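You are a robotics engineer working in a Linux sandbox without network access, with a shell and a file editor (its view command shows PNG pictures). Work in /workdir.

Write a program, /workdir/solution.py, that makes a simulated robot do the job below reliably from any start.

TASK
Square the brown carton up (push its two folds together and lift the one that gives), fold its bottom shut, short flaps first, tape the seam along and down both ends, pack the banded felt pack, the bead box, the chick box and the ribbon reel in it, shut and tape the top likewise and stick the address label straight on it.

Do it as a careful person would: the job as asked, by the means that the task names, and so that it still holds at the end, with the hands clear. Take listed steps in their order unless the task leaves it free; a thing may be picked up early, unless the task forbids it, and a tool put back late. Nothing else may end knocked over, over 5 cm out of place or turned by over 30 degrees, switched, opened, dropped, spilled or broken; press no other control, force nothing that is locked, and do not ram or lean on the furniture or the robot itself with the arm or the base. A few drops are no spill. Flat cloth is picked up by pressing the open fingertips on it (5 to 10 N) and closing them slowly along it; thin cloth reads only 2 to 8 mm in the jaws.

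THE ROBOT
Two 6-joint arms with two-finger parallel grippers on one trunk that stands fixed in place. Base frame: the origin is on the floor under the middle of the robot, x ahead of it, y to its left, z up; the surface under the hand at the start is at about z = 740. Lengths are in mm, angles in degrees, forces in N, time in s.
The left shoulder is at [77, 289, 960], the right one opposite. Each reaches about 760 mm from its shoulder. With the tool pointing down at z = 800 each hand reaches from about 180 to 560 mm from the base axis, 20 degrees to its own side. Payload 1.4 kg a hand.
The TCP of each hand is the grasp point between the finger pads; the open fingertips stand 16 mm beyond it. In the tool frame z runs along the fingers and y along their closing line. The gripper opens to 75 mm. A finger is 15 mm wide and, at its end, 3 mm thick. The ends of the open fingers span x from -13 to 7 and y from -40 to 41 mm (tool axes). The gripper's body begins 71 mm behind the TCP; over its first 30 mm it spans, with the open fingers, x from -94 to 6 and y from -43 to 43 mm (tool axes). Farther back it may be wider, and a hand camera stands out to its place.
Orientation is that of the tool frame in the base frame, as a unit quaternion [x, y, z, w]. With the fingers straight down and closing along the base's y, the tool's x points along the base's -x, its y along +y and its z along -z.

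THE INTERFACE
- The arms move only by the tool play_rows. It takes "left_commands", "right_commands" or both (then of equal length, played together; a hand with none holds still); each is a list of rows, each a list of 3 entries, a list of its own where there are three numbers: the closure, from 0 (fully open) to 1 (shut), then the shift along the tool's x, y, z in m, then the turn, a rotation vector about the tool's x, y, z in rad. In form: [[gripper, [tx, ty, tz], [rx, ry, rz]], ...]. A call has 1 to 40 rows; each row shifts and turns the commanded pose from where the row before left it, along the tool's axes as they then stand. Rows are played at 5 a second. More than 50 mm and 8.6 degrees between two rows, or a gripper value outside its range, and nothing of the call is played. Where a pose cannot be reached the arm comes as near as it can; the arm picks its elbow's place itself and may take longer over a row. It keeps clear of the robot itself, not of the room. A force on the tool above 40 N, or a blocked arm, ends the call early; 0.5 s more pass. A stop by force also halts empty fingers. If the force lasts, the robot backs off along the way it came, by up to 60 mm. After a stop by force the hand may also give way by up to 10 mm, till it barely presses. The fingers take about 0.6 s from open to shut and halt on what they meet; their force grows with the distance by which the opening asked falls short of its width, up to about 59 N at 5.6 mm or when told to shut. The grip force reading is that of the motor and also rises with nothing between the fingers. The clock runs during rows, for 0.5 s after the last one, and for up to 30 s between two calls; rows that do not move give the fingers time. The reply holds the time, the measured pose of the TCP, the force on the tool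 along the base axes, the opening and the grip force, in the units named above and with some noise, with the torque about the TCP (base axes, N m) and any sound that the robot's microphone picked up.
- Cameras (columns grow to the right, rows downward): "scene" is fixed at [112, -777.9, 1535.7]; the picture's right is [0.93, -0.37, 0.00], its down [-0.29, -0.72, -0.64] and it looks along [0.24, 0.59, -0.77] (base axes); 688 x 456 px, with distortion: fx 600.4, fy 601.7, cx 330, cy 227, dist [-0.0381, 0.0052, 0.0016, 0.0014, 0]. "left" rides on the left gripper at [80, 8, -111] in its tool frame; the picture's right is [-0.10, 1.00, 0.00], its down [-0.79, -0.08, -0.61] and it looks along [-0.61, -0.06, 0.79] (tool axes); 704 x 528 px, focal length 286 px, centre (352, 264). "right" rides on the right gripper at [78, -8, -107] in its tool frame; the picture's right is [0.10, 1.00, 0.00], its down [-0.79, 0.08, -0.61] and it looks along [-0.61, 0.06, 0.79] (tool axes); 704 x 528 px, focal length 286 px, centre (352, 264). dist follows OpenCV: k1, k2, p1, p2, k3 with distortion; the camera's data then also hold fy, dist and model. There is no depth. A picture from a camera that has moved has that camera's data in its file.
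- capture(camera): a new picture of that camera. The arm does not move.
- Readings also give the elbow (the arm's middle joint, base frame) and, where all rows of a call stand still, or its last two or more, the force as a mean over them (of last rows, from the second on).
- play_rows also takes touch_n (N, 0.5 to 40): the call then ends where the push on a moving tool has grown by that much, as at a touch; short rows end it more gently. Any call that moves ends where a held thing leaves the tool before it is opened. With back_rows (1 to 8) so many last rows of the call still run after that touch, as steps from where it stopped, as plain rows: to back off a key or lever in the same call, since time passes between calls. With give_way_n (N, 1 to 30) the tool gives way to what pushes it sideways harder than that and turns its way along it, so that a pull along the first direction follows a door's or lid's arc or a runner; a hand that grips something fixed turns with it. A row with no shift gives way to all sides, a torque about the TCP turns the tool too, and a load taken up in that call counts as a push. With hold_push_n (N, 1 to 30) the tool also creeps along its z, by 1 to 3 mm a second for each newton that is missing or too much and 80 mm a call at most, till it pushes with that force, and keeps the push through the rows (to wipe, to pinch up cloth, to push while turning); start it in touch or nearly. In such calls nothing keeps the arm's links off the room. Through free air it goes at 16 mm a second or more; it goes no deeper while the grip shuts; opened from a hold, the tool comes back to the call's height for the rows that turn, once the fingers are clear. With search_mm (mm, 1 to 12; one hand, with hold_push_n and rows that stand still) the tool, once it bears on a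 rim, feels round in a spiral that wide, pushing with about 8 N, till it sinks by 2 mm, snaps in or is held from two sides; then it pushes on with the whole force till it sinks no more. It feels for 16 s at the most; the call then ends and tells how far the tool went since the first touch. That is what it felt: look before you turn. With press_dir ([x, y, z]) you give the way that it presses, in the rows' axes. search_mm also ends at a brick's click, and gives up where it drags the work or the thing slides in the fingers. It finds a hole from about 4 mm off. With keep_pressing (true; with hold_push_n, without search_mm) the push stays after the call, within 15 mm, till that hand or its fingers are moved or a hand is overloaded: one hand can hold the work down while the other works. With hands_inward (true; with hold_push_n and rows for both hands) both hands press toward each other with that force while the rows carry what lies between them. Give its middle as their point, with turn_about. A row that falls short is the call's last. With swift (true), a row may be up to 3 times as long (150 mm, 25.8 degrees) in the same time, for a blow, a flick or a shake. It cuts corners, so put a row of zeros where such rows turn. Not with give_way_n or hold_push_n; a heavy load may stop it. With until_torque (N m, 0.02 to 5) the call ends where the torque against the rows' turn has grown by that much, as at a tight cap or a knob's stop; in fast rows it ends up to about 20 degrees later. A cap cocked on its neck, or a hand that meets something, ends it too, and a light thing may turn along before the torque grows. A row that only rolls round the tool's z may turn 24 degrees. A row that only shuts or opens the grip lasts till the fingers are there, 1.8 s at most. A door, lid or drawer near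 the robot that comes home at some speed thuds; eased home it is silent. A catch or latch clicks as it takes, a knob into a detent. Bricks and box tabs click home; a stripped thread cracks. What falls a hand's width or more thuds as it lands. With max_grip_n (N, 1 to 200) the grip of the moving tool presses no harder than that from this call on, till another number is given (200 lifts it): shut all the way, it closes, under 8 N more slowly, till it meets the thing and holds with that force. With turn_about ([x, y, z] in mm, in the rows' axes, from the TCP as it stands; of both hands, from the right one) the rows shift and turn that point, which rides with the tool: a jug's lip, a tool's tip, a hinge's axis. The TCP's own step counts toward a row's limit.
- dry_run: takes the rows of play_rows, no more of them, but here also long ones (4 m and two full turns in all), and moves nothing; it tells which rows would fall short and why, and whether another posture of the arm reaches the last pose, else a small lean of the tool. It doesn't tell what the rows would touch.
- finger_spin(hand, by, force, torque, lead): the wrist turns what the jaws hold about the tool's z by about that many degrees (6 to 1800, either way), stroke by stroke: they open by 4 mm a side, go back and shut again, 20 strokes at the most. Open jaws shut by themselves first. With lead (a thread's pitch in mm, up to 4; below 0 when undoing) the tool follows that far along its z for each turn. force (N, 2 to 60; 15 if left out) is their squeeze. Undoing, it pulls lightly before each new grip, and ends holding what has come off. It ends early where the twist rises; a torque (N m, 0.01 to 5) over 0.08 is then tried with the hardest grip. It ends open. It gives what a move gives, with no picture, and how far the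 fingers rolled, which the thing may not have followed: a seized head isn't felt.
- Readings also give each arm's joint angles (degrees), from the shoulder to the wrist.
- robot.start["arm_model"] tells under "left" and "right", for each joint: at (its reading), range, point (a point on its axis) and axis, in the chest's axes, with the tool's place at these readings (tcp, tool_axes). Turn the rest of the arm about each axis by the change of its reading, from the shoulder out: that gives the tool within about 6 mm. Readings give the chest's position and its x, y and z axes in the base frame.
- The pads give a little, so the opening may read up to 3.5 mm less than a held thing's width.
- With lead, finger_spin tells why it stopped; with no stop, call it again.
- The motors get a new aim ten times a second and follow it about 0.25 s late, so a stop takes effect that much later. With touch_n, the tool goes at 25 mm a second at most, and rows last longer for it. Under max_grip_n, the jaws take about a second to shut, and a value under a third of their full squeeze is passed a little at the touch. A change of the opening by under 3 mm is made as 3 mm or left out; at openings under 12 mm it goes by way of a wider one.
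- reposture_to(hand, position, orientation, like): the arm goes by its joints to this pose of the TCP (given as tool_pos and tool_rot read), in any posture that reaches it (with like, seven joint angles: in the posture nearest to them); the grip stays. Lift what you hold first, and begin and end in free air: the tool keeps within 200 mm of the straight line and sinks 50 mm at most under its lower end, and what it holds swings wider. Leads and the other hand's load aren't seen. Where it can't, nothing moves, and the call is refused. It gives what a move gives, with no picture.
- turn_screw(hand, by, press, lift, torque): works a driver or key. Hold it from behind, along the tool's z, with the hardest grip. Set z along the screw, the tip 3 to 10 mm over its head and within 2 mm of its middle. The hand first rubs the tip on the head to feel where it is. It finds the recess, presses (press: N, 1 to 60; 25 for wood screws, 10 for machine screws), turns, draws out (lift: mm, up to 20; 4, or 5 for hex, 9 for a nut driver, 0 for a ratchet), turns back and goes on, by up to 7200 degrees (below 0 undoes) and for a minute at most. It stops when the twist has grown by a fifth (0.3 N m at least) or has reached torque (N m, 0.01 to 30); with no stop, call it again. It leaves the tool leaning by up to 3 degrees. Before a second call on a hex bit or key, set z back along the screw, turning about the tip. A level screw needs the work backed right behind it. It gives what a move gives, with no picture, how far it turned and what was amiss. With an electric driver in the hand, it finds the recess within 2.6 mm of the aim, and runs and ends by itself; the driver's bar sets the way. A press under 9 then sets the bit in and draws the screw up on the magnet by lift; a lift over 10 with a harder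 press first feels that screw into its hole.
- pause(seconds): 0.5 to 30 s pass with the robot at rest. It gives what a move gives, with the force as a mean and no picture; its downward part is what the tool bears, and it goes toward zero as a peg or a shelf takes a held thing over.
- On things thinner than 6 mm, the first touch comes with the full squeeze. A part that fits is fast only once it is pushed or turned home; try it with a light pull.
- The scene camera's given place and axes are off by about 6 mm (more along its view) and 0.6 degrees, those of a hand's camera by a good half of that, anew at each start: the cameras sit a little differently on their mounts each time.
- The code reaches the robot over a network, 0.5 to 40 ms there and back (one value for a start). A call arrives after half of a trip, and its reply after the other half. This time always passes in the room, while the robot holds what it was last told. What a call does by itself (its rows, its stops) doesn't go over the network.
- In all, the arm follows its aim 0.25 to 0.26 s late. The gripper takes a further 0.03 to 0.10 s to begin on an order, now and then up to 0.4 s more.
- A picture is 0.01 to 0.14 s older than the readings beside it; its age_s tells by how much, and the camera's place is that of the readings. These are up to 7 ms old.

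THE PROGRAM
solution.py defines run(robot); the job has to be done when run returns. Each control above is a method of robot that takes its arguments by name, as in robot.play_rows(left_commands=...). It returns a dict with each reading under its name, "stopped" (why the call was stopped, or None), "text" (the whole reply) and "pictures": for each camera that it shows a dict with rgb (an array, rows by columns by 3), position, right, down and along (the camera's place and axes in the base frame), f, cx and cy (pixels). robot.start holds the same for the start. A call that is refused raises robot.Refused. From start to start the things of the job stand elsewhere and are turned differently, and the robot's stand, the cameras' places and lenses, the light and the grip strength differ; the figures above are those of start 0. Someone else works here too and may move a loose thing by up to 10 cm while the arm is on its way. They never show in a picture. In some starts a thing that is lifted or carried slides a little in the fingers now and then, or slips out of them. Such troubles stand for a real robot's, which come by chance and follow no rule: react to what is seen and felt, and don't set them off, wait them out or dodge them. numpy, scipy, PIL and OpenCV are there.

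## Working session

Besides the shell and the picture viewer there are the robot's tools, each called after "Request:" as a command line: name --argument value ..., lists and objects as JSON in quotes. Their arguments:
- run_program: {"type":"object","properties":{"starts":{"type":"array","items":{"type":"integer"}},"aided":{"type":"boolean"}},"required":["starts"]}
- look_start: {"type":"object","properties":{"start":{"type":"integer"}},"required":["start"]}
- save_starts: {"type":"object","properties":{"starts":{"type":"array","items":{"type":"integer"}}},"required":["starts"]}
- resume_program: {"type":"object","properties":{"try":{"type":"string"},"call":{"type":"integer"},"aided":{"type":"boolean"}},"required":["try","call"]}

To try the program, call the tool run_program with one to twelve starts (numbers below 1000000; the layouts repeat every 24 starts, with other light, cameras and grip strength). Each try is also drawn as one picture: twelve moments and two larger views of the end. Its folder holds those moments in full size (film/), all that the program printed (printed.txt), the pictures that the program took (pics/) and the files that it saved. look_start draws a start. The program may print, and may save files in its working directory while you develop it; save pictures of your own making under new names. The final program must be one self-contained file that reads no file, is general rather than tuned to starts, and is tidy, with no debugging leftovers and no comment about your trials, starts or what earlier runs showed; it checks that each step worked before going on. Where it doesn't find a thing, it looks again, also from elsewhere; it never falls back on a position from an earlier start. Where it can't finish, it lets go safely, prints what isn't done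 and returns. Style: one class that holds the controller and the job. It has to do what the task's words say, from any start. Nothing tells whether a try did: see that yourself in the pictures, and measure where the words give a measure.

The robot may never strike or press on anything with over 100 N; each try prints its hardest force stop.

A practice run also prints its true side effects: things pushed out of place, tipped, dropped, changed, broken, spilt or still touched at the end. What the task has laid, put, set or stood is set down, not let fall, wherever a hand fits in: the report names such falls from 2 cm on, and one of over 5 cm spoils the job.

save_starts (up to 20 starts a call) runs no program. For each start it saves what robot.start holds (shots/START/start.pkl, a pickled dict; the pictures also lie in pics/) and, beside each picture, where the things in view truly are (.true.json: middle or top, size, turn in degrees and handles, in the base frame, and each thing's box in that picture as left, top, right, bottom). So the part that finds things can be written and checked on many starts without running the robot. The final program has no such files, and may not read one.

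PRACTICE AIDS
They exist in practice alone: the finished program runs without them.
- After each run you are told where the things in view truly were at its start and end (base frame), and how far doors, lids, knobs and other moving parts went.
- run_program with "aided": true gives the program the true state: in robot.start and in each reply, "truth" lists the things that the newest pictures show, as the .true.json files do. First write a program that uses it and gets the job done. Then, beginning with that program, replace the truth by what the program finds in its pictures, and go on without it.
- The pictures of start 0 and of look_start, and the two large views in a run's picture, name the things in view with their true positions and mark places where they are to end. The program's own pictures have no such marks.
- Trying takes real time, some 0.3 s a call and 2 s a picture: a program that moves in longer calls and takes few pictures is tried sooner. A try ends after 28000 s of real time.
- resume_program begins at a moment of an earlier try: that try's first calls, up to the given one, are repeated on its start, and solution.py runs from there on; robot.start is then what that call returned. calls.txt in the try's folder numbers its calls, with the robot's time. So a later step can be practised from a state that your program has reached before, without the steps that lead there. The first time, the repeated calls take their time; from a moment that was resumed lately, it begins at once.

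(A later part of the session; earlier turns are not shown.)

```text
truly, at the end (base frame, mm): brown carton middle [390.0, -350.0, 790.0], turned 168.0 degrees; banded felt pack middle [405.0, -240.0, 760.0], turned 167.0 degrees; bead box middle [408.0, -236.0, 787.0], turned -9.0 degrees; chick box middle [207.0, 32.0, 757.0], turned 64.0 degrees; address label middle [467.0, 25.0, 815.0], turned -89.0 degrees; brown carton front top flap middle [390.0, -350.0, 876.0], turned to 0.8 degrees (shut 90.0, open 0.0); brown carton back top flap middle [415.0, -199.0, 876.0], turned to 1.0 degrees (shut 90.0, open 0.0); brown carton left top flap middle [512.0, -297.0, 872.0], turned to 0.6 degrees (shut 90.0, open 0.0); brown carton right top flap middle [293.0, -252.0, 872.0], turned to 0.2 degrees (shut 90.0, open 0.0); brown carton left wall middle [512.0, -297.0, 790.0], turned to 87.5 degrees (shut 90.0, open 0.0); brown carton back wall middle [415.0, -199.0, 790.0], turned to 92.5 degrees (shut 90.0, open 0.0); brown carton front bottom flap middle [398.0, -313.0, 742.0], turned to 90.3 degrees (shut 90.0, open 0.0); brown carton left bottom flap middle [474.0, -291.0, 746.0], turned to 90.0 degrees (shut 90.0, open 0.0); brown carton right wall middle [293.0, -251.0, 790.0], turned to 87.5 degrees (shut 90.0, open 0.0); brown carton right bottom flap middle [331.0, -258.0, 746.0], turned to 90.0 degrees (shut 90.0, open 0.0); label feeder middle [493.0, 25.0, 777.0], turned -89.0 degrees
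truly, parts that move: brown carton back bottom flap turns from 90 (shut) to 0 (open) degrees: 0 at the start, -15.6 to 90.4 on the way, 90.2 at the end; brown carton front bottom flap turns from 90 (shut) to 0 (open) degrees: 0 at the start, -10.5 to 90.4 on the way, 90.3 at the end; brown carton left bottom flap turns from 90 (shut) to 0 (open) degrees: 0 at the start, 0 to 157 on the way, 90 at the end; brown carton right bottom flap turns from 90 (shut) to 0 (open) degrees: -0 at the start, -0 to 149.8 on the way, 90 at the end; brown carton back wall turns from 90 (shut) to 0 (open) degrees: 178 at the start, 45 to 178 on the way, 92.5 at the end; brown carton left wall turns from 90 (shut) to 0 (open) degrees: 2 at the start, 2 to 135 on the way, 87.5 at the end; brown carton right wall turns from 90 (shut) to 0 (open) degrees: 2 at the start, 2 to 135 on the way, 87.5 at the end; brown carton back top flap turns from 90 (shut) to 0 (open) degrees: 0 at the start, 0 to 3.4 on the way, 1 at the end

start 39: the program ran to its end; ended at 1163 s after 645 calls; force stops 0; side effects: none; picture: runs/132_start39/film.png
truly, at the start (base frame, mm): brown carton middle [504.0, -326.0, 742.0], turned -101.0 degrees; banded felt pack middle [522.0, 56.0, 753.0], turned 160.0 degrees; brown carton inside top [463.0, -317.0, 818.0], turned -101.0 degrees; bead box middle [429.0, -54.0, 754.0], turned 8.0 degrees; chick box middle [573.0, -135.0, 757.0], turned 174.0 degrees; ribbon reel middle [362.0, 141.0, 752.0], turned 72.0 degrees; address label middle [652.0, 41.0, 815.0], turned -103.0 degrees; brown carton left bottom flap middle [430.0, -275.0, 748.0], turned to 0.0 degrees (shut 90.0, open 0.0); brown carton front bottom flap middle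 [419.0, -308.0, 742.0], turned to 0.0 degrees (shut 90.0, open 0.0); brown carton left wall middle [511.0, -291.0, 748.0], turned to 2.0 degrees (shut 90.0, open 0.0); brown carton back bottom flap middle [390.0, -455.0, 751.0], turned to 0.0 degrees (shut 90.0, open 0.0); brown carton right bottom flap middle [386.0, -491.0, 744.0], turned to -0.0 degrees (shut 90.0, open 0.0); brown carton back wall middle [474.0, -472.0, 751.0], turned to 178.0 degrees (shut 90.0, open 0.0); brown carton left top flap middle [592.0, -307.0, 748.0], turned to 0.0 degrees (shut 90.0, open 0.0); brown carton front top flap middle [589.0, -343.0, 742.0], turned to 0.0 degrees (shut 90.0, open 0.0); brown carton right wall middle [467.0, -507.0, 744.0], turned to 2.0 degrees (shut 90.0, open 0.0)
truly, at the end (base frame, mm): brown carton middle [387.0, -161.0, 790.0], turned 139.0 degrees; address label middle [417.0, -125.0, 840.0], turned -132.0 degrees; brown carton front top flap middle [412.0, -132.0, 838.0], turned to 90.2 degrees (shut 90.0, open 0.0); brown carton left top flap middle [490.0, -151.0, 834.0], turned to 89.9 degrees (shut 90.0, open 0.0); brown carton left wall middle [520.0, -175.0, 790.0], turned to 87.6 degrees (shut 90.0, open 0.0); brown carton back top flap middle [459.0, -70.0, 838.0], turned to 90.2 degrees (shut 90.0, open 0.0); brown carton right top flap middle [381.0, -51.0, 833.0], turned to 91.5 degrees (shut 90.0, open 0.0)
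truly, parts that move: brown carton left bottom flap turns from 90 (shut) to 0 (open) degrees: 0 at the start, 0 to 151.4 on the way, 89.7 at the end; brown carton front bottom flap turns from 90 (shut) to 0 (open) degrees: 0 at the start, -1.6 to 90.4 on the way, 90 at the end; brown carton left wall turns from 90 (shut) to 0 (open) degrees: 2 at the start, 2 to 135 on the way, 87.6 at the end; brown carton back bottom flap turns from 90 (shut) to 0 (open) degrees: 0 at the start, -18.9 to 90.3 on the way, 90 at the end; brown carton right bottom flap turns from 90 (shut) to 0 (open) degrees: -0 at the start, -0 to 147.3 on the way, 89.7 at the end; brown carton back wall turns from 90 (shut) to 0 (open) degrees: 178 at the start, 45 to 178 on the way, 92.4 at the end; brown carton left top flap turns from 90 (shut) to 0 (open) degrees: 0 at the start, -12.7 to 147.8 on the way, 89.9 at the end; brown carton front top flap turns from 90 (shut) to 0 (open) degrees: 0 at the start, -1.3 to 90.4 on the way, 90.2 at the end

start 42: the program ran to its end; ended at 1335 s after 707 calls; force stops 0; side effects: none; picture: runs/132_start42/film.png
truly, at the start (base frame, mm): brown carton middle [377.0, -207.0, 742.0], turned -84.0 degrees; banded felt pack middle [361.0, 54.0, 753.0], turned -86.0 degrees; brown carton inside top [335.0, -211.0, 818.0], turned -84.0 degrees; bead box middle [220.0, 243.0, 754.0], turned 93.0 degrees; chick box middle [263.0, 48.0, 757.0], turned 44.0 degrees; ribbon reel middle [311.0, 202.0, 752.0], turned 116.0 degrees; address label middle [516.0, 98.0, 815.0], turned -104.0 degrees; brown carton left wall middle [373.0, -172.0, 748.0], turned to 2.0 degrees (shut 90.0, open 0.0); brown carton left bottom flap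 middle [291.0, -180.0, 748.0], turned to 0.0 degrees (shut 90.0, open 0.0); brown carton front bottom flap middle [291.0, -216.0, 742.0], turned to 0.0 degrees (shut 90.0, open 0.0); brown carton left top flap middle [455.0, -164.0, 748.0], turned to 0.0 degrees (shut 90.0, open 0.0); brown carton front top flap middle [462.0, -199.0, 742.0], turned to 0.0 degrees (shut 90.0, open 0.0); brown carton back wall middle [391.0, -356.0, 751.0], turned to 178.0 degrees (shut 90.0, open 0.0); brown carton back bottom flap middle [305.0, -365.0, 751.0], turned to 0.0 degrees (shut 90.0, open 0.0); brown carton back top flap middle [477.0, -348.0, 751.0], turned to 0.0 degrees (shut 90.0, open 0.0); label feeder middle [541.0, 91.0, 777.0], turned -104.0 degrees
truly, at the end (base frame, mm): brown carton middle [394.0, -167.0, 790.0], turned 141.0 degrees; address label middle [426.0, -128.0, 840.0], turned -127.0 degrees; red tape gun middle [381.0, -594.0, 769.0], turned 22.0 degrees; brown carton front top flap middle [418.0, -137.0, 838.0], turned to 90.2 degrees (shut 90.0, open 0.0); brown carton left top flap middle [497.0, -153.0, 834.0], turned to 89.9 degrees (shut 90.0, open 0.0); brown carton left wall middle [528.0, -176.0, 790.0], turned to 88.2 degrees (shut 90.0, open 0.0); brown carton right top flap middle [384.0, -59.0, 834.0], turned to 90.4 degrees (shut 90.0, open 0.0); brown carton back top flap middle [463.0, -74.0, 838.0], turned to 90.0 degrees (shut 90.0, open 0.0); leaflet middle [701.0, -276.0, 873.0], turned -98.0 degrees; brown carton right wall middle [353.0, -36.0, 790.0], turned to 88.2 degrees (shut 90.0, open 0.0)
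truly, parts that move: brown carton left wall turns from 90 (shut) to 0 (open) degrees: 2 at the start, 2 to 135 on the way, 88.2 at the end; brown carton left bottom flap turns from 90 (shut) to 0 (open) degrees: 0 at the start, 0 to 147.4 on the way, 89.7 at the end; brown carton front bottom flap turns from 90 (shut) to 0 (open) degrees: 0 at the start, -3 to 90.3 on the way, 89.9 at the end; brown carton left top flap turns from 90 (shut) to 0 (open) degrees: 0 at the start, -10.1 to 146.7 on the way, 89.9 at the end; brown carton front top flap turns from 90 (shut) to 0 (open) degrees: 0 at the start, -1.3 to 90.4 on the way, 90.2 at the end; brown carton back wall turns from 90 (shut) to 0 (open) degrees: 178 at the start, 45 to 178 on the way, 91.8 at the end; brown carton back bottom flap turns from 90 (shut) to 0 (open) degrees: 0 at the start, -17 to 90.3 on the way, 89.9 at the end; brown carton back top flap turns from 90 (shut) to 0 (open) degrees: 0 at the start, 0 to 90.3 on the way, 90 at the end

start 43: the program ran to its end; ended at 1105 s after 601 calls; force stops 0; side effects: none; picture: runs/132_start43/film.png
truly, at the start (base frame, mm): brown carton middle [503.0, -85.0, 742.0], turned -94.0 degrees; banded felt pack middle [486.0, 285.0, 753.0], turned -82.0 degrees; brown carton inside top [461.0, -82.0, 818.0], turned -94.0 degrees; bead box middle [377.0, 93.0, 754.0], turned 120.0 degrees; chick box middle [356.0, 211.0, 757.0], turned 140.0 degrees; ribbon reel middle [369.0, 346.0, 752.0], turned 164.0 degrees; address label middle [669.0, 175.0, 815.0], turned -98.0 degrees; brown carton left bottom flap middle [423.0, -44.0, 748.0], turned to 0.0 degrees (shut 90.0, open 0.0); brown carton front bottom flap middle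 [417.0, -79.0, 742.0], turned to 0.0 degrees (shut 90.0, open 0.0); brown carton back bottom flap middle [408.0, -229.0, 751.0], turned to 0.0 degrees (shut 90.0, open 0.0); brown carton left wall middle [505.0, -50.0, 748.0], turned to 2.0 degrees (shut 90.0, open 0.0); brown carton back wall middle [494.0, -234.0, 751.0], turned to 178.0 degrees (shut 90.0, open 0.0); brown carton left top flap middle [588.0, -55.0, 748.0], turned to 0.0 degrees (shut 90.0, open 0.0); brown carton front top flap middle [589.0, -90.0, 742.0], turned to 0.0 degrees (shut 90.0, open 0.0); brown carton back top flap middle [580.0, -240.0, 751.0], turned to 0.0 degrees (shut 90.0, open 0.0)
truly, at the end (base frame, mm): brown carton middle [394.0, -166.0, 790.0], turned 138.0 degrees; address label middle [422.0, -127.0, 840.0], turned -132.0 degrees; brown carton front top flap middle [420.0, -137.0, 838.0], turned to 90.2 degrees (shut 90.0, open 0.0); red tape gun middle [531.0, -468.0, 769.0], turned 15.0 degrees; brown carton left top flap middle [497.0, -157.0, 834.0], turned to 89.9 degrees (shut 90.0, open 0.0); brown carton left wall middle [526.0, -182.0, 790.0], turned to 87.5 degrees (shut 90.0, open 0.0); brown carton back top flap middle [467.0, -76.0, 838.0], turned to 90.1 degrees (shut 90.0, open 0.0); brown carton right top flap middle [390.0, -56.0, 834.0], turned to 89.9 degrees (shut 90.0, open 0.0); brown carton right wall middle [361.0, -31.0, 790.0], turned to 87.5 degrees (shut 90.0, open 0.0)
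truly, parts that move: brown carton left bottom flap turns from 90 (shut) to 0 (open) degrees: 0 at the start, 0 to 147.1 on the way, 89.7 at the end; brown carton front bottom flap turns from 90 (shut) to 0 (open) degrees: 0 at the start, -0.4 to 90.3 on the way, 90 at the end; brown carton back bottom flap turns from 90 (shut) to 0 (open) degrees: 0 at the start, -18.2 to 90.3 on the way, 90 at the end; brown carton left wall turns from 90 (shut) to 0 (open) degrees: 2 at the start, 2 to 135 on the way, 87.5 at the end; brown carton back wall turns from 90 (shut) to 0 (open) degrees: 178 at the start, 45 to 178 on the way, 92.5 at the end; brown carton left top flap turns from 90 (shut) to 0 (open) degrees: 0 at the start, -14 to 145.8 on the way, 89.9 at the end; brown carton front top flap turns from 90 (shut) to 0 (open) degrees: 0 at the start, -0.2 to 90.3 on the way, 90.2 at the end; brown carton back top flap turns from 90 (shut) to 0 (open) degrees: 0 at the start, 0 to 90.3 on the way, 90.1 at the end

start 45: the program ran to its end; ended at 1079 s after 588 calls; force stops 0; side effects: none; picture: runs/132_start45/film.png
truly, at the start (base frame, mm): brown carton middle [395.0, -184.0, 742.0], turned -85.0 degrees; banded felt pack middle [284.0, 87.0, 753.0], turned -11.0 degrees; brown carton inside top [353.0, -188.0, 818.0], turned -85.0 degrees; bead box middle [418.0, 108.0, 754.0], turned -162.0 degrees; chick box middle [385.0, -16.0, 757.0], turned -13.0 degrees; ribbon reel middle [392.0, 219.0, 752.0], turned -72.0 degrees; address label middle [540.0, 106.0, 815.0], turned -83.0 degrees; brown carton left bottom flap middle [310.0, -156.0, 748.0], turned to 0.0 degrees (shut 90.0, open 0.0); brown carton front bottom flap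 middle [309.0, -192.0, 742.0], turned to 0.0 degrees (shut 90.0, open 0.0); brown carton left wall middle [392.0, -149.0, 748.0], turned to 2.0 degrees (shut 90.0, open 0.0); brown carton back bottom flap middle [322.0, -341.0, 751.0], turned to 0.0 degrees (shut 90.0, open 0.0); brown carton back wall middle [408.0, -333.0, 751.0], turned to 178.0 degrees (shut 90.0, open 0.0); brown carton left top flap middle [474.0, -142.0, 748.0], turned to 0.0 degrees (shut 90.0, open 0.0); brown carton front top flap middle [481.0, -176.0, 742.0], turned to 0.0 degrees (shut 90.0, open 0.0); brown carton right bottom flap middle [329.0, -376.0, 744.0], turned to -0.0 degrees (shut 90.0, open 0.0); brown carton right wall middle [411.0, -368.0, 744.0], turned to 2.0 degrees (shut 90.0, open 0.0)
truly, at the end (base frame, mm): brown carton middle [386.0, -164.0, 790.0], turned 140.0 degrees; address label middle [419.0, -125.0, 840.0], turned -129.0 degrees; red tape gun middle [390.0, -568.0, 769.0], turned -16.0 degrees; brown carton front top flap middle [411.0, -134.0, 838.0], turned to 90.2 degrees (shut 90.0, open 0.0); brown carton left top flap middle [491.0, -152.0, 834.0], turned to 89.9 degrees (shut 90.0, open 0.0); brown carton left wall middle [520.0, -176.0, 790.0], turned to 88.8 degrees (shut 90.0, open 0.0); brown carton back top flap middle [458.0, -73.0, 838.0], turned to 90.0 degrees (shut 90.0, open 0.0); brown carton right top flap middle [379.0, -56.0, 832.0], turned to 92.9 degrees (shut 90.0, open 0.0)
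truly, parts that move: brown carton left bottom flap turns from 90 (shut) to 0 (open) degrees: 0 at the start, 0 to 145.5 on the way, 89.7 at the end; brown carton front bottom flap turns from 90 (shut) to 0 (open) degrees: 0 at the start, -2.1 to 90.3 on the way, 89.9 at the end; brown carton left wall turns from 90 (shut) to 0 (open) degrees: 2 at the start, 2 to 135 on the way, 88.8 at the end; brown carton back bottom flap turns from 90 (shut) to 0 (open) degrees: 0 at the start, -17.5 to 90.3 on the way, 89.9 at the end; brown carton back wall turns from 90 (shut) to 0 (open) degrees: 178 at the start, 45 to 178 on the way, 91.2 at the end; brown carton left top flap turns from 90 (shut) to 0 (open) degrees: 0 at the start, -12.3 to 145.4 on the way, 89.9 at the end; brown carton front top flap turns from 90 (shut) to 0 (open) degrees: 0 at the start, 0 to 90.4 on the way, 90.2 at the end; brown carton right bottom flap turns from 90 (shut) to 0 (open) degrees: -0 at the start, -0 to 142.8 on the way, 89.7 at the end

start 46: the program ran to its end; ended at 1197 s after 642 calls; force stops 0; side effects: none; picture: runs/132_start46/film.png
truly, at the start (base frame, mm): brown carton middle [445.0, -317.0, 742.0], turned -95.0 degrees; banded felt pack middle [603.0, -108.0, 753.0], turned -18.0 degrees; brown carton inside top [403.0, -313.0, 818.0], turned -95.0 degrees; bead box middle [342.0, -93.0, 754.0], turned 87.0 degrees; chick box middle [451.0, 205.0, 757.0], turned -143.0 degrees; ribbon reel middle [458.0, 15.0, 752.0], turned 172.0 degrees; address label middle [617.0, 71.0, 815.0], turned -91.0 degrees; brown carton left bottom flap middle [366.0, -275.0, 748.0], turned to 0.0 degrees (shut 90.0, open 0.0); brown carton front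 bottom flap middle [359.0, -310.0, 742.0], turned to 0.0 degrees (shut 90.0, open 0.0); brown carton left wall middle [448.0, -282.0, 748.0], turned to 2.0 degrees (shut 90.0, open 0.0); brown carton back bottom flap middle [346.0, -459.0, 751.0], turned to 0.0 degrees (shut 90.0, open 0.0); brown carton left top flap middle [530.0, -289.0, 748.0], turned to 0.0 degrees (shut 90.0, open 0.0); brown carton front top flap middle [531.0, -324.0, 742.0], turned to 0.0 degrees (shut 90.0, open 0.0); brown carton back wall middle [432.0, -466.0, 751.0], turned to 178.0 degrees (shut 90.0, open 0.0); brown carton back top flap middle [518.0, -474.0, 751.0], turned to 0.0 degrees (shut 90.0, open 0.0)
truly, at the end (base frame, mm): brown carton middle [400.0, -164.0, 790.0], turned 140.0 degrees; address label middle [432.0, -129.0, 840.0], turned -130.0 degrees; brown carton front top flap middle [424.0, -135.0, 838.0], turned to 90.2 degrees (shut 90.0, open 0.0); brown carton left top flap middle [504.0, -152.0, 834.0], turned to 89.9 degrees (shut 90.0, open 0.0); brown carton left wall middle [534.0, -176.0, 790.0], turned to 88.9 degrees (shut 90.0, open 0.0); brown carton right top flap middle [392.0, -57.0, 834.0], turned to 89.9 degrees (shut 90.0, open 0.0); brown carton back top flap middle [472.0, -74.0, 838.0], turned to 90.0 degrees (shut 90.0, open 0.0); red tape gun middle [474.0, -661.0, 769.0], turned -2.0 degrees; brown carton right wall middle [362.0, -33.0, 790.0], turned to 88.9 degrees (shut 90.0, open 0.0)
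truly, parts that move: brown carton left bottom flap turns from 90 (shut) to 0 (open) degrees: 0 at the start, 0 to 146.4 on the way, 89.7 at the end; brown carton front bottom flap turns from 90 (shut) to 0 (open) degrees: 0 at the start, -0.4 to 90.3 on the way, 89.9 at the end; brown carton left wall turns from 90 (shut) to 0 (open) degrees: 2 at the start, 2 to 135 on the way, 88.9 at the end; brown carton back bottom flap turns from 90 (shut) to 0 (open) degrees: 0 at the start, -18.9 to 90.3 on the way, 89.9 at the end; brown carton left top flap turns from 90 (shut) to 0 (open) degrees: 0 at the start, -12.1 to 145.3 on the way, 89.9 at the end; brown carton front top flap turns from 90 (shut) to 0 (open) degrees: 0 at the start, -0.9 to 90.3 on the way, 90.2 at the end; brown carton back wall turns from 90 (shut) to 0 (open) degrees: 178 at the start, 45 to 178 on the way, 91.1 at the end; brown carton back top flap turns from 90 (shut) to 0 (open) degrees: 0 at the start, 0 to 90.2 on the way, 90 at the end
```

```bash
cd /workdir; ./rs.sh 132; cat runs/132_start36/printed.txt | cut -c1-200 | tail -20; grep -n "" runs/132_start36/log.txt | tail -70 | cut -c1-190
```

```text
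--- start25: 591 1073.3 == step 21 take the hands away cpu 0
 38  57.5 survey flat 0.99; gun 0.98; felt 0.99; bead 0.75; chick 0.79; ribbon 0.87; feeder 0.89;
236 471.0 stays felt pack False [-0.5 2.6 -5.7]
pack the felt pack: the felt pack isn't between the fingers.
248 487.9 inside felt pack False
582 1048.0 label true [1 -33 50] yaw -91 [840.0, 840.0] True
--- start26: 672 1250.2 == step 21 take the hands away cpu 0
 38  57.5 survey flat 0.99; gun 0.96; felt 0.98; bead 0.79; chick 0.82; ribbon 0.89; feeder 0.84;
419 761.7 stays ribbon reel False [-0.3 0.5 0.2]
pack the ribbon reel: the ribbon reel isn't between the fingers.
431 786.7 inside ribbon reel False
pack the ribbon reel: the hands find no way to the ribbon reel.
447 816.0 inside ribbon reel False
  !! 523 stopped in row 2 (right hand): the held thing left the tool
663 1225.1 label true [-1 -27 50] yaw -89 [840.0, 840.0] True
--- start27: 651 1217.3 == step 21 take the hands away cpu 0
 38  58.1 survey flat 0.99; gun 0.98; felt 0.98; bead 0.79; chick 0.87; ribbon 0.97; feeder 0.79;
268 560.2 stays felt pack False [0.4 -0.5 1.0]
pack the felt pack: the felt pack isn't between the fingers.
280 576.2 inside felt pack False
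  !! 353 stopped in row 7 (right hand): the held thing left the tool
pack the bead box: the bead box has slipped out of the fingers.
372 707.3 inside bead box False
  !! 408 stopped in row 2 (left hand): the held thing left the tool
pack the chick box: the chick box has slipped out of the fingers.
424 786.3 inside chick box False
642 1194.3 label true [-2 -25 50] yaw -90 [840.0, 841.0] True
--- start28: 669 1228.9 == step 21 take the hands away cpu 0
 38  57.8 survey flat 0.98; gun 0.94; felt 0.77; bead 0.83; chick 0.83; ribbon 0.94; feeder 0.85;
294 558.9 stays chick box False [-0.2 -0.6 0.3]
pack the chick box: the chick box isn't between the fingers.
306 576.2 inside chick box False
fold the top's long flaps: the carton isn't where it was.
  !! 528 stopped in row 34 (right hand): the held thing left the tool
tape the top: the gun has slipped out of the fingers.
660 1204.0 label true [1 -30 50] yaw -90 [840.0, 840.0] True
--- start32: 692 1268.4 == step 21 take the hands away cpu 0
 38  56.3 survey flat 0.99; gun 0.97; felt 0.99; bead 0.94; chick 0.75; ribbon 0.95; feeder 0.86;
tape the bottom: the tape didn't take on the end wall.
  !! 240 stopped in row 9 (right hand): the held thing left the tool
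tape the bottom: the gun has slipped out of the fingers.
683 1243.0 label true [0 -29 50] yaw -90 [840.0, 841.0] True
--- start34: 644 1215.8 == step 21 take the hands away cpu 0
 38  56.4 survey flat 0.97; gun 0.92; felt 0.96; bead 0.62; chick 0.86; ribbon 0.96; feeder 0.73;
stand it bottom up: the hands find no way to the carton.
  !! 192 stopped in row 2 (right hand): the held thing left the tool
  !! 485 stopped in row 3 (right hand): the held thing left the tool
  !! 488 stopped in row 1 (right hand): the held thing left the tool
635 1191.5 label true [6 -26 51] yaw -92 [840.0, 842.0] True
--- start36: 359 683.1 == step 11 pack the bead box cpu 5
 38  57.7 survey flat 0.98; gun 0.97; felt 0.96; bead 0.85; chick 0.91; ribbon 0.94; feeder 0.79;
  !! 365  {'right hand out of reach, approached as far as the arm can': "row 1 (row 1: the arm would meet the robot's body; short by 9.0 mm and 0.0 degrees)"}
  !! 367  {'right hand out of reach, approached as far as the arm can': "row 1 (row 1: the arm would meet the robot's body; short by 12.0 mm and 0.0 degrees)"}
  !! 372  {'right hand out of reach, approached as far as the arm can': "row 1 (row 1: the arm would meet the robot's body; short by 18.0 mm and 0.0 degrees)"}
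pack the chick box: an arm was stopped at its work.
  !! 374  {'right hand out of reach, approached as far as the arm can': "row 1 (row 1: the arm would meet the robot's body; short by 9.0 mm and 0.0 degrees)"}
  !! 377  {'right hand out of reach, approached as far as the arm can': "row 1 (row 1: the arm would meet the robot's body; short by 15.0 mm and 0.0 degrees)"}
385 722.3 inside chick box False
  !! 390  {'right hand out of reach, approached as far as the arm can': "row 1 (row 1: the arm would meet the robot's body; short by 6.0 mm and 0.0 degrees)"}
  !! 392  {'right hand out of reach, approached as far as the arm can': "row 1 (row 1: the arm would meet the robot's body; short by 11.0 mm and 0.0 degrees)"}
  !! 394  {'right hand out of reach, approached as far as the arm can': "row 1 (row 1: the arm would meet the robot's body; short by 11.0 mm and 0.0 degrees)"}
  !! 399  {'right hand out of reach, approached as far as the arm can': "row 1 (row 1: the arm would meet the robot's body; short by 20.0 mm and 1.0 degrees)"}
pack the chick box: an arm was stopped at its work.
  !! 401  {'right hand out of reach, approached as far as the arm can': "row 1 (row 1: the arm would meet the robot's body; short by 10.0 mm and 0.0 degrees)"}
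--- start39: 645 1162.8 == step 21 take the hands away cpu 0
 38  56.0 survey flat 0.98; gun 0.98; felt 0.98; bead 0.81; chick 0.83; ribbon 0.96; feeder 0.88;
349 625.4 stays bead box False [0.0 0.5 -0.2]
pack the bead box: the bead box isn't between the fingers.
361 650.6 inside bead box False
pack the ribbon reel: the hands find no way to the ribbon reel.
424 740.9 inside ribbon reel False
636 1139.7 label true [2 -30 50] yaw -91 [840.0, 841.0] True
--- start42: 707 1334.5 == step 21 take the hands away cpu 0
 38  58.2 survey flat 0.98; gun 0.97; felt 0.97; bead 0.94; chick 0.97; ribbon 0.92; feeder 0.83;
square the carton up: the carton stays flat.
pack the bead box: the fingers missed the bead box.
342 662.2 inside bead box False
658 1225.0 label true [-65 209 25] yaw -63 [815.0, 815.0] True
stick the label on: the label doesn't show on the carton.
669 1231.2 label true [-65 209 25] yaw -63 [815.0, 815.0] True
698 1311.0 label true [3 -26 50] yaw -88 [840.0, 841.0] True
--- start43: 601 1104.7 == step 21 take the hands away cpu 0
 38  56.9 survey flat 0.98; gun 0.98; felt 0.88; bead 0.76; chick 0.72; ribbon 0.86; feeder 0.87;
592 1077.6 label true [-2 -29 50] yaw -90 [840.0, 840.0] True
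--- start45: 588 1079.2 == step 21 take the hands away cpu 0
 38  57.1 survey flat 0.99; gun 0.98; felt 0.99; bead 0.80; chick 0.91; ribbon 0.92; feeder 0.88;
  !! 427 stopped in row 1 (right hand): the held thing left the tool
  !! 430 stopped in row 1 (right hand): the held thing left the tool
  !! 433 stopped in row 1 (right hand): the held thing left the tool
  !! 436 stopped in row 1 (right hand): the held thing left the tool
  !! 439 stopped in row 1 (right hand): the held thing left the tool
579 1056.9 label true [2 -26 50] yaw -89 [840.0, 841.0] True
--- start46: 642 1196.6 == step 21 take the hands away cpu 0
 38  56.6 survey flat 0.95; gun 0.98; felt 0.98; bead 0.86; chick 0.87; ribbon 0.97; feeder 0.89;
 69 113.3 stays felt pack False [-2.9 2.7 -5.2]
move the felt pack out of the way: the felt pack isn't between the fingers.
633 1167.1 label true [3 -29 50] yaw -90 [840.0, 841.0] True
91:382 713.1 BOX [403 -274 790] az168  btf:1 fbf:90 ftf:1 lbf:90 rw:88
92:385 722.3 inside chick box False
93:385 722.3 felt [-5 34 20] 179; bead [-2 39 47] 3; chick [-254 260 17] 76; ribbon [-256 406 12] -144;
94:387 728.3    fit chick box 1 x1 0.97 [215 36 64] d [-0 0 -0]
95:  !! 390  {'right hand out of reach, approached as far as the arm can': "row 1 (row 1: the arm would meet the robot's body; short by 6.0 mm and 0.0 degrees)"}
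96:  !! 392  {'right hand out of reach, approached as far as the arm can': "row 1 (row 1: the arm would meet the robot's body; short by 11.0 mm and 0.0 degrees)"}
97:  !! 394  {'right hand out of reach, approached as far as the arm can': "row 1 (row 1: the arm would meet the robot's body; short by 11.0 mm and 0.0 degrees)"}
98:396 734.9    fit chick box 1 x1 0.97 [216 37 64] d [1 1 -0]
99:396 734.9 stays chick box True [0.5 -0.1 -47.4]
100:  !! 399  {'right hand out of reach, approached as far as the arm can': "row 1 (row 1: the arm would meet the robot's body; short by 20.0 mm and 1.0 degrees)"}
101:Trouble while trying to pack the chick box: an arm was stopped at its work.
102:  !! 401  {'right hand out of reach, approached as far as the arm can': "row 1 (row 1: the arm would meet the robot's body; short by 10.0 mm and 0.0 degrees)"}
103:  !! 404  {'right hand out of reach, approached as far as the arm can': "row 1 (row 1: the arm would meet the robot's body; short by 14.0 mm and 0.0 degrees)"}
104:409 756.0    fit carton 2 x1 0.84 [415 -268 1 -4 8 -3 10 1 90 90 90 90] d [-1 -1 1]
105:409 756.0    fit carton 2 x11 0.85 [415 -268 1 -4 8 -3 10 1 90 90 90 90] d [-1 -1 1]
106:409 756.0 BOX [403 -274 790] az168  btf:1 fbf:90 ftf:1 lbf:90 rw:88
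107:412 765.0 inside chick box False
108:412 765.0 felt [-5 34 20] 179; bead [-2 39 47] 3; chick [-254 260 17] 76; ribbon [-256 406 12] -144;
109:414 771.0    fit chick box 1 x1 0.97 [215 36 64] d [1 -0 -0]
110:  !! 416  {'right hand out of reach, approached as far as the arm can': "row 3 (row 3: the arm would meet the robot's body; short by 3.0 mm and 0.0 degrees)"}
111:  !! 420  {'right hand out of reach, approached as far as the arm can': "row 1 (row 1: the arm would meet the robot's body; short by 3.0 mm and 0.0 degrees)"}
112:  !! 423  {'right hand out of reach, approached as far as the arm can': "row 1 (row 1: the arm would meet the robot's body; short by 11.0 mm and 0.0 degrees)"}
113:425 779.1    fit chick box 1 x1 0.97 [216 37 64] d [1 1 0]
114:425 779.1 stays chick box True [-2.5 -1.7 -32.4]
115:  !! 428  {'right hand out of reach, approached as far as the arm can': "row 1 (row 1: the arm would meet the robot's body; short by 18.0 mm and 0.0 degrees)"}
116:Trouble while trying to pack the chick box: an arm was stopped at its work.
117:  !! 430  {'right hand out of reach, approached as far as the arm can': "row 1 (row 1: the arm would meet the robot's body; short by 8.0 mm and 0.0 degrees)"}
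118:  !! 433  {'right hand out of reach, approached as far as the arm can': "row 1 (row 1: the arm would meet the robot's body; short by 14.0 mm and 0.0 degrees)"}
119:438 800.2    fit carton 2 x1 0.85 [415 -268 0 -5 8 -1 9 0 90 90 90 90] d [1 -0 0]
120:438 800.2    fit carton 2 x11 0.86 [415 -268 0 -4 8 -1 9 -1 90 90 90 90] d [0 0 0]
121:438 800.2 BOX [403 -274 790] az168  btf:1 fbf:90 ftf:1 lbf:90 rw:88
122:441 809.4 inside chick box False
123:441 809.4 felt [-5 34 20] 179; bead [-2 39 47] 3; chick [-254 260 17] 76; ribbon [-256 406 12] -144;
124:443 815.5    fit chick box 1 x1 0.96 [216 36 64] d [0 0 0]
125:  !! 446  {'right hand out of reach, approached as far as the arm can': "row 1 (row 1: the arm would meet the robot's body; short by 6.0 mm and 1.0 degrees)"}
126:  !! 448  {'right hand out of reach, approached as far as the arm can': "row 1 (row 1: the arm would meet the robot's body; short by 12.0 mm and 0.0 degrees)"}
127:  !! 450  {'right hand out of reach, approached as far as the arm can': "row 1 (row 1: the arm would meet the robot's body; short by 11.0 mm and 0.0 degrees)"}
128:  !! 454  {'right hand out of reach, approached as far as the arm can': "row 1 (row 1: the arm would meet the robot's body; short by 17.0 mm and 1.0 degrees)"}
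129:Trouble while trying to pack the chick box: an arm was stopped at its work.
130:  !! 456  {'right hand out of reach, approached as far as the arm can': "row 1 (row 1: the arm would meet the robot's body; short by 10.0 mm and 0.0 degrees)"}
131:  !! 459  {'right hand out of reach, approached as far as the arm can': "row 1 (row 1: the arm would meet the robot's body; short by 13.0 mm and 0.0 degrees)"}
132:465 846.0    fit carton 2 x1 0.85 [416 -268 0 -5 9 -2 10 0 90 90 90 90] d [0 0 0]
133:465 846.0    fit carton 2 x11 0.86 [415 -267 0 -5 9 -2 10 -0 90 90 90 90] d [-0 0 0]
134:465 846.0 BOX [403 -274 790] az168  btf:1 fbf:90 ftf:1 lbf:90 rw:88
135:468 855.0 inside chick box False
136:468 855.0 felt [-5 34 20] 179; bead [-2 39 47] 3; chick [-254 260 17] 76; ribbon [-256 406 12] -144;
137:470 861.2    fit chick box 1 x1 0.96 [216 36 64] d [0 -0 -0]
138:  !! 474  {'right hand out of reach, approached as far as the arm can': "row 1 (row 1: the arm would meet the robot's body; short by 11.0 mm and 0.0 degrees)"}
139:  !! 477  {'right hand out of reach, approached as far as the arm can': "row 1 (row 1: the arm would meet the robot's body; short by 10.0 mm and 0.0 degrees)"}
140:  !! 481  {'right hand out of reach, approached as far as the arm can': "row 1 (row 1: the arm would meet the robot's body; short by 20.0 mm and 0.0 degrees)"}
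141:Trouble while trying to pack the chick box: an arm was stopped at its work.
142:  !! 483  {'right hand out of reach, approached as far as the arm can': "row 1 (row 1: the arm would meet the robot's body; short by 10.0 mm and 0.0 degrees)"}
143:  !! 486  {'right hand out of reach, approached as far as the arm can': "row 1 (row 1: the arm would meet the robot's body; short by 12.0 mm and 0.0 degrees)"}
144:491 888.9    fit carton 2 x1 0.85 [416 -268 -0 -5 9 -1 9 0 90 90 90 90] d [0 -0 -0]
145:491 888.9    fit carton 2 x11 0.85 [415 -268 -0 -5 9 -1 9 -0 90 90 90 90] d [-1 -0 -0]
146:491 888.9 BOX [403 -274 790] az168  btf:1 fbf:90 ftf:1 lbf:90 rw:88
147:494 897.9 inside chick box False
148:494 897.9 felt [-5 34 20] 179; bead [-2 39 47] 3; chick [-254 260 17] 76; ribbon [-256 406 12] -144;
149:496 904.1    fit chick box 1 x1 0.97 [216 36 64] d [0 -0 0]
150:  !! 499  {'right hand out of reach, approached as far as the arm can': "row 1 (row 1: the arm would meet the robot's body; short by 5.0 mm and 1.0 degrees)"}
151:  !! 502  {'right hand out of reach, approached as far as the arm can': "row 1 (row 1: the arm would meet the robot's body; short by 8.0 mm and 0.0 degrees)"}
152:  !! 504  {'right hand out of reach, approached as far as the arm can': "row 1 (row 1: the arm would meet the robot's body; short by 9.0 mm and 0.0 degrees)"}
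153:  !! 508  {'right hand out of reach, approached as far as the arm can': "row 1 (row 1: the arm would meet the robot's body; short by 17.0 mm and 1.0 degrees)"}
154:Trouble while trying to pack the chick box: an arm was stopped at its work.
155:  !! 510  {'right hand out of reach, approached as far as the arm can': "row 1 (row 1: the arm would meet the robot's body; short by 9.0 mm and 0.0 degrees)"}
156:  !! 513  {'right hand out of reach, approached as far as the arm can': "row 1 (row 1: the arm would meet the robot's body; short by 15.0 mm and 0.0 degrees)"}
157:518 932.4    fit carton 2 x1 0.85 [415 -268 0 -5 8 0 10 0 90 90 90 90] d [-0 0 0]
158:518 932.4    fit carton 2 x11 0.85 [415 -268 0 -5 8 -0 10 0 90 90 90 90] d [-1 0 0]
159:518 932.4 BOX [403 -274 790] az168  btf:1 fbf:90 ftf:1 lbf:90 rw:88
160:FAIL Stuck('6 attempts to pack the chick box have failed') [('achieve', 2373)]
```

```bash
cd /workdir; cat src/80_pack.py src/27_goods.py
```

```text
    # ------------------------------------------------------------------ the goods

    def plan_pick(self, hand, name, place, lean):
        """A way down to a thing, which the jaws take across its width; the hand leans by so much at the most."""
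        centre, axes, half = bulk(name, place)[name]
        slanted = lean > 0
        tilt, roll, spin, aside = combinations(np.arange(-lean, lean + 1, 4), range(-20, 21, 10) if slanted else (0,), spins(half),
                                               (-1, 0, 1) if slanted and half[0] > half[1] else (0,))
        tool = axes @ turn(Z, spin) @ DOWN @ turn(Y, tilt) @ turn(X, roll)
        tip = TIP + times(np.where(half[0] > half[1], 9, 2), X)
        depth = np.minimum(13 + np.abs(roll) / 2 + np.abs(tilt) / 10, 2 * half[2] - 5 - np.abs(roll) / 2 - 10 * np.abs(sin(tilt)))
        place = centre + times(half[2] - depth, Z) + times(aside * (half[0] - 17), axes[:, 0])
        knots = [dict(place=place + times(height, unit(Z - tool[:, :, 2])), axes=tool, blocks=self.surroundings(name),
                      dislike=np.abs(tilt) / 6 + np.abs(roll) / 3 + 6 * np.abs(aside)) for height in (80, 40, 0)]
        return self.plan(hand, knots, tip, min(2 * half[1] + 22, STROKE), PARKED, rigid=True, touching=True)

    def grip_on(self, hand, name, q):
        """The pose that a thing takes in the tool's frame when the jaws shut on it at these joint angles."""
        position, tool = self.pose(hand, q)
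        return tool.T @ (self.blocks[name][0] - position) * vec(1, 0, 1), frame(tool[2] * vec(1, 0, 1), X + 0.01 * Z)

    def pick(self, hand, name, lean):
        """Take a thing and lift it."""
        way = self.approach(name, lambda: {hand: self.plan_pick(hand, name, self.places[name], lean)})[hand]
        self.settle(hand, way["q"][1], mm=15)
        self.settle(hand, way["q"][2])
        if self.attempt < 3 and not self.stays(name, hand, way["q"][2]):
            self.follow({hand: way}, [1, 0], mm=20)
            raise Trouble(f"the {name} isn't between the fingers")
        half, (point, held) = GOODS[name], self.grip_on(hand, name, self.angles(hand))
        squeeze, least = (9, 2 * half[1] - 18) if name == "felt pack" else (20, 2 * half[2] - 4)
        if not least < self.jaws(hand, 0, max_grip_n=squeeze) < 2 * half[1] + 4:
            self.let_go(hand, way["opening"])
            self.follow({hand: way}, [1, 0], mm=20)
            raise Trouble(f"the fingers missed the {name}")
        balls, self.way_back = filled(half), way
        self.hold(hand, name, (point, held), np.column_stack([point + balls[:, :3] @ held.T, balls[:, 3]]))
        self.follow({hand: way}, [1, 0], mm=20)

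    def plan_set(self, hand, name, grip, place):
        """A way on which a held thing comes down on the table."""
        (point, held), (centre, axes, half) = grip, bulk(name, place)[name]
        knots = [dict(place=centre + height * Z, axes=axes @ turn(Z, spins(half)) @ held.T, blocks=self.surroundings("table", name))
                 for height in (70, 20, 0)]
        return self.plan(hand, knots, point, 2 * half[1] + 14, PARKED, rigid=True)

    def pickers(self, name, place):
        """The ways of those hands that can take a thing at a place nearly as well as either, the best first."""
        ways = {hand: self.plan_pick(hand, name, place, MOST_LEAN) for hand in SIDE}
        hands = sorted(filter(ways.get, SIDE), key=lambda hand: ways[hand]["cost"])
        return {hand: ways[hand] for hand in hands if ways[hand]["cost"] < ways[hands[0]]["cost"] + 6 + 10 * self.attempt}

    def draw_clear(self, name, takeable):
        """Press on a thing that the jaws can't get at, and draw it to a place nearby at which they can."""
        others = [footprint(block) for block in self.surroundings("table", "back", name)]
        tools, push = ATTITUDES[ATTITUDES[:, 2, 2] < -cos(55)], 12 if name == "gun" else 5

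        def room(place):
            blocks = bulk(name, place).values()
            return min(min(block_gaps(spots(block), others).min(), self.ashore(block) or -99) for block in blocks)

        def planner():
            start = self.places[name]
            centre, _, half = next(iter(bulk(name, start).values()))
            shifts = [length * heading(deg) for length in (60, 100, 140, 180) for deg in (180, 150, 210, 120, 240, 90, 270, 30, 330)]
            for shift in shifts:
                if min(room(start + share * shift) for share in (0.3, 0.6, 1)) > min(room(start), 15) - 2 and takeable(start + 0.7 * shift):
                    knots = [press_knot(centre + share * shift + (half[2] + height) * Z, Z, force, self.within_reach(name), tools)
                             for share, height, force in ((0, 60, 0), (0, 4, 0), (0, 0, push), (0.5, 0, push), (1, 0, push), (0.9, 4, 0), (0.9, 60, 0))]
                    return self.best_hand(lambda hand: self.plan(hand, knots, TIP, 0, PARKED, touching=True))
            raise NoWay(f"the {name} lies out of reach")

        self.follow(self.approach(name, planner), range(1, 7))
        self.locate(name)

    def move_thing(self, name, places):
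        """Take a thing to the first of some places that a hand can bring it to."""
        grips = {hand: self.grip_on(hand, name, way["q"][2]) for hand, way in self.pickers(name, self.places[name]).items()}
        if not grips:
            return self.draw_clear(name, lambda place: self.pickers(name, place))
        for place in places:
            for hand, grip in grips.items():
                if self.plan_set(hand, name, grip, place):
                    self.pick(hand, name, MOST_LEAN)
                    return self.set_down(hand, chain([place], places))
        raise NoWay(f"there is no room for the {name}")

    def set_down(self, hand, places):
        """Set a held thing down at the first of some places that the hand can reach, else where it was taken."""
        name, grip = self.held[hand]
        ways = ((self.plan_set(hand, name, grip, place), place) for place in places)
        way, place = next((pair for pair in ways if pair[0]), (self.way_back, self.places[name]))
        self.park(OTHER[hand])
        self.arrive({hand: {**way, "opening": 0}})
        self.follow({hand: way}, [1], mm=15)
        self.settle(hand, way["q"][2])
        self.let_go(hand, way["opening"])
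        self.note(name, place)
        self.follow({hand: way}, [1, 0], mm=20)

    def plan_stow(self, box, name, grip):
        """A way on which the right hand lowers a thing into the carton.

        The short flaps will sweep both ends of the carton, so the things lie in two stacks across its middle. The
        hand nearly fills the carton; it leans so as to reach the sides.
        """
        (centre, axes), (point, held), half = box, grip, GOODS[name]
        side, out, under = STOWAGE[name]
        floor = TABLE + FLOOR + (2 * GOODS[under][2] if under else 0)
        last = axes @ turn(X, side * 18) @ frame(-Z, -X)
        place = vec(*centre[:2], floor + 3 + np.abs(last[2] @ held) @ half) + axes @ vec(6, side * out, 0) - last @ (point * Z)
        blocks = self.surroundings("carton") + open_carton(box, dict.fromkeys(FLAPS, 0))
        knots = []
        for height in (205, 170, 135, 105, 80, 60, 40, 22, 0):
            pitch, ahead, back, rise = combinations(np.arange(0, height / 5 + 1, 5), np.arange(0, height / 6 + 1, 8),
                                                    np.linspace(0, min(5 + height / 3, out), 4), (0,) if height else (0, 3, 6, 9, 12))
            knots.append(dict(place=place + times(height + rise, Z) + times(ahead, axes[:, 0]) - times(side * back, axes[:, 1]),
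                              axes=axes @ turn(X, side * 18) @ turn(Y, -pitch) @ frame(-Z, -X), blocks=blocks,
                              dislike=rise / 3 + 3 * back * (height == 0)))
        way = self.plan("right", knots, 0 * Z, 2 * half[1] + 7, PARKED)
        return way and {**way, "opening": 0}

    def stow(self):
        name, grip = self.held["right"]
        ways = self.approach("carton", lambda: {"right": self.plan_stow(self.box, name, grip)})
        self.follow(ways, [1, 2], mm=16)
        trim = self.track(ways, range(3, 9), gain=0.5, most=4, mm=12)
        self.let_go("right", 2 * GOODS[name][1] + 7)
        self.forget(name)
        self.follow(ways, range(7, -1, -1), trim=trim, mm=16)

    def handovers(self, name):
        """Places beside the carton from which the right hand can take a thing upright, the easy ones first."""
        for most in (5, np.inf):
            for y, x, azimuth in zip(*combinations((-40, -70, -10, 20), (400, 370, 430), (-20, -45, 5, 30, -70))):
                way = self.ashore(bulk(name, (x, y, azimuth))[name]) > 10 and self.plan_pick("right", name, (x, y, azimuth), 0)
                if way and way["cost"] < most:
                    yield vec(x, y, azimuth)

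    def shows_inside(self, name, view):
        """Whether a thing's colour shows inside the open carton."""
        pixels = np.argwhere(view.mask(name))[:, ::-1]
        origin, axes = view.camera(self.error[view.hand])
        rays = view.rays(pixels) @ axes.T
        rim = origin + times((self.box[0][2] + HALF_HEIGHT - origin[2]) / rays[:, 2], rays)
        return (np.abs((rim - self.box[0]) @ self.box[1]) < OUTSIDE + 5 * Z).all(1).sum() > 120

    def look_inside(self, name):
        self.park("left")
        return self.shows_inside(name, *self.overview(self.box[0] + 20 * Z, ["right"], 0))

    def pack(self, name):
        if self.attempt and self.look_inside(name):
            return self.forget(name)
        self.bring(PACKING[:2], PACKING[2])
        for _ in range(3):
            if not self.plan_pick("right", name, self.places[name], 0):
                self.move_thing(name, chain(self.handovers(name), self.free_places(name, [], WORK)))
        self.pick("right", name, 0)
        self.stow()
        if not (self.shows_inside(name, self.view("right")) or self.look_inside(name)):
            self.note(name, self.places[name])
            raise Trouble(f"the {name} doesn't show in the carton")


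# The goods: half their sizes, and for each its side of the carton, how far out it lies and what it lies on.
GOODS = {"felt pack": vec(55.5, 26.5, 13), "bead box": vec(35, 22.5, 14), "chick box": vec(42.5, 20, 17.5),
         "ribbon reel": vec(27, 27, 12)}
STOWAGE = {"felt pack": (1, 31, None), "bead box": (1, 35, "felt pack"), "chick box": (-1, 37, None),
           "ribbon reel": (-1, 33, "chick box")}
FLOOR, MOST_LEAN, STORE = 7.0, 52, vec(370, 130)
DOWN = frame(-Z, X)


def filled(half):
    """Balls (x, y, z, radius) that fill a flat block."""
    reach = half[:2] - half[2]
    x, y = combinations(np.linspace(-reach[0], reach[0], 4), (-reach[1], reach[1]))
    return np.column_stack([x, y, 0 * x, 0 * x + half[2]])


def spins(half):
    """The turns after which a thing lies as before."""
    return np.arange(0, 360, 15 if half[0] == half[1] else 180)


# The label: how far the fingertips reach on to it, how much its free part droops, and its place on the carton.
PINCH, DROOP, LABEL_SPOT = 14.0, 13.0, vec(0, -28, HALF_HEIGHT + CARD / 2)
LABEL_BALLS = np.array([(x, y, z, 22) for x in (-25, 25) for y, z in ((0, 40), (-12, 95), (12, 95))], float)


def label_knot(label, grips, pitch, place, blocks):
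    """A knot at which the fingertips hold the label by its faces, at a place in its level axes; the jaws slope down."""
    centre, axes = label
    return dict(place=centre + apply(axes, place), axes=axes @ turn(X, -pitch) @ grips, blocks=blocks)
```

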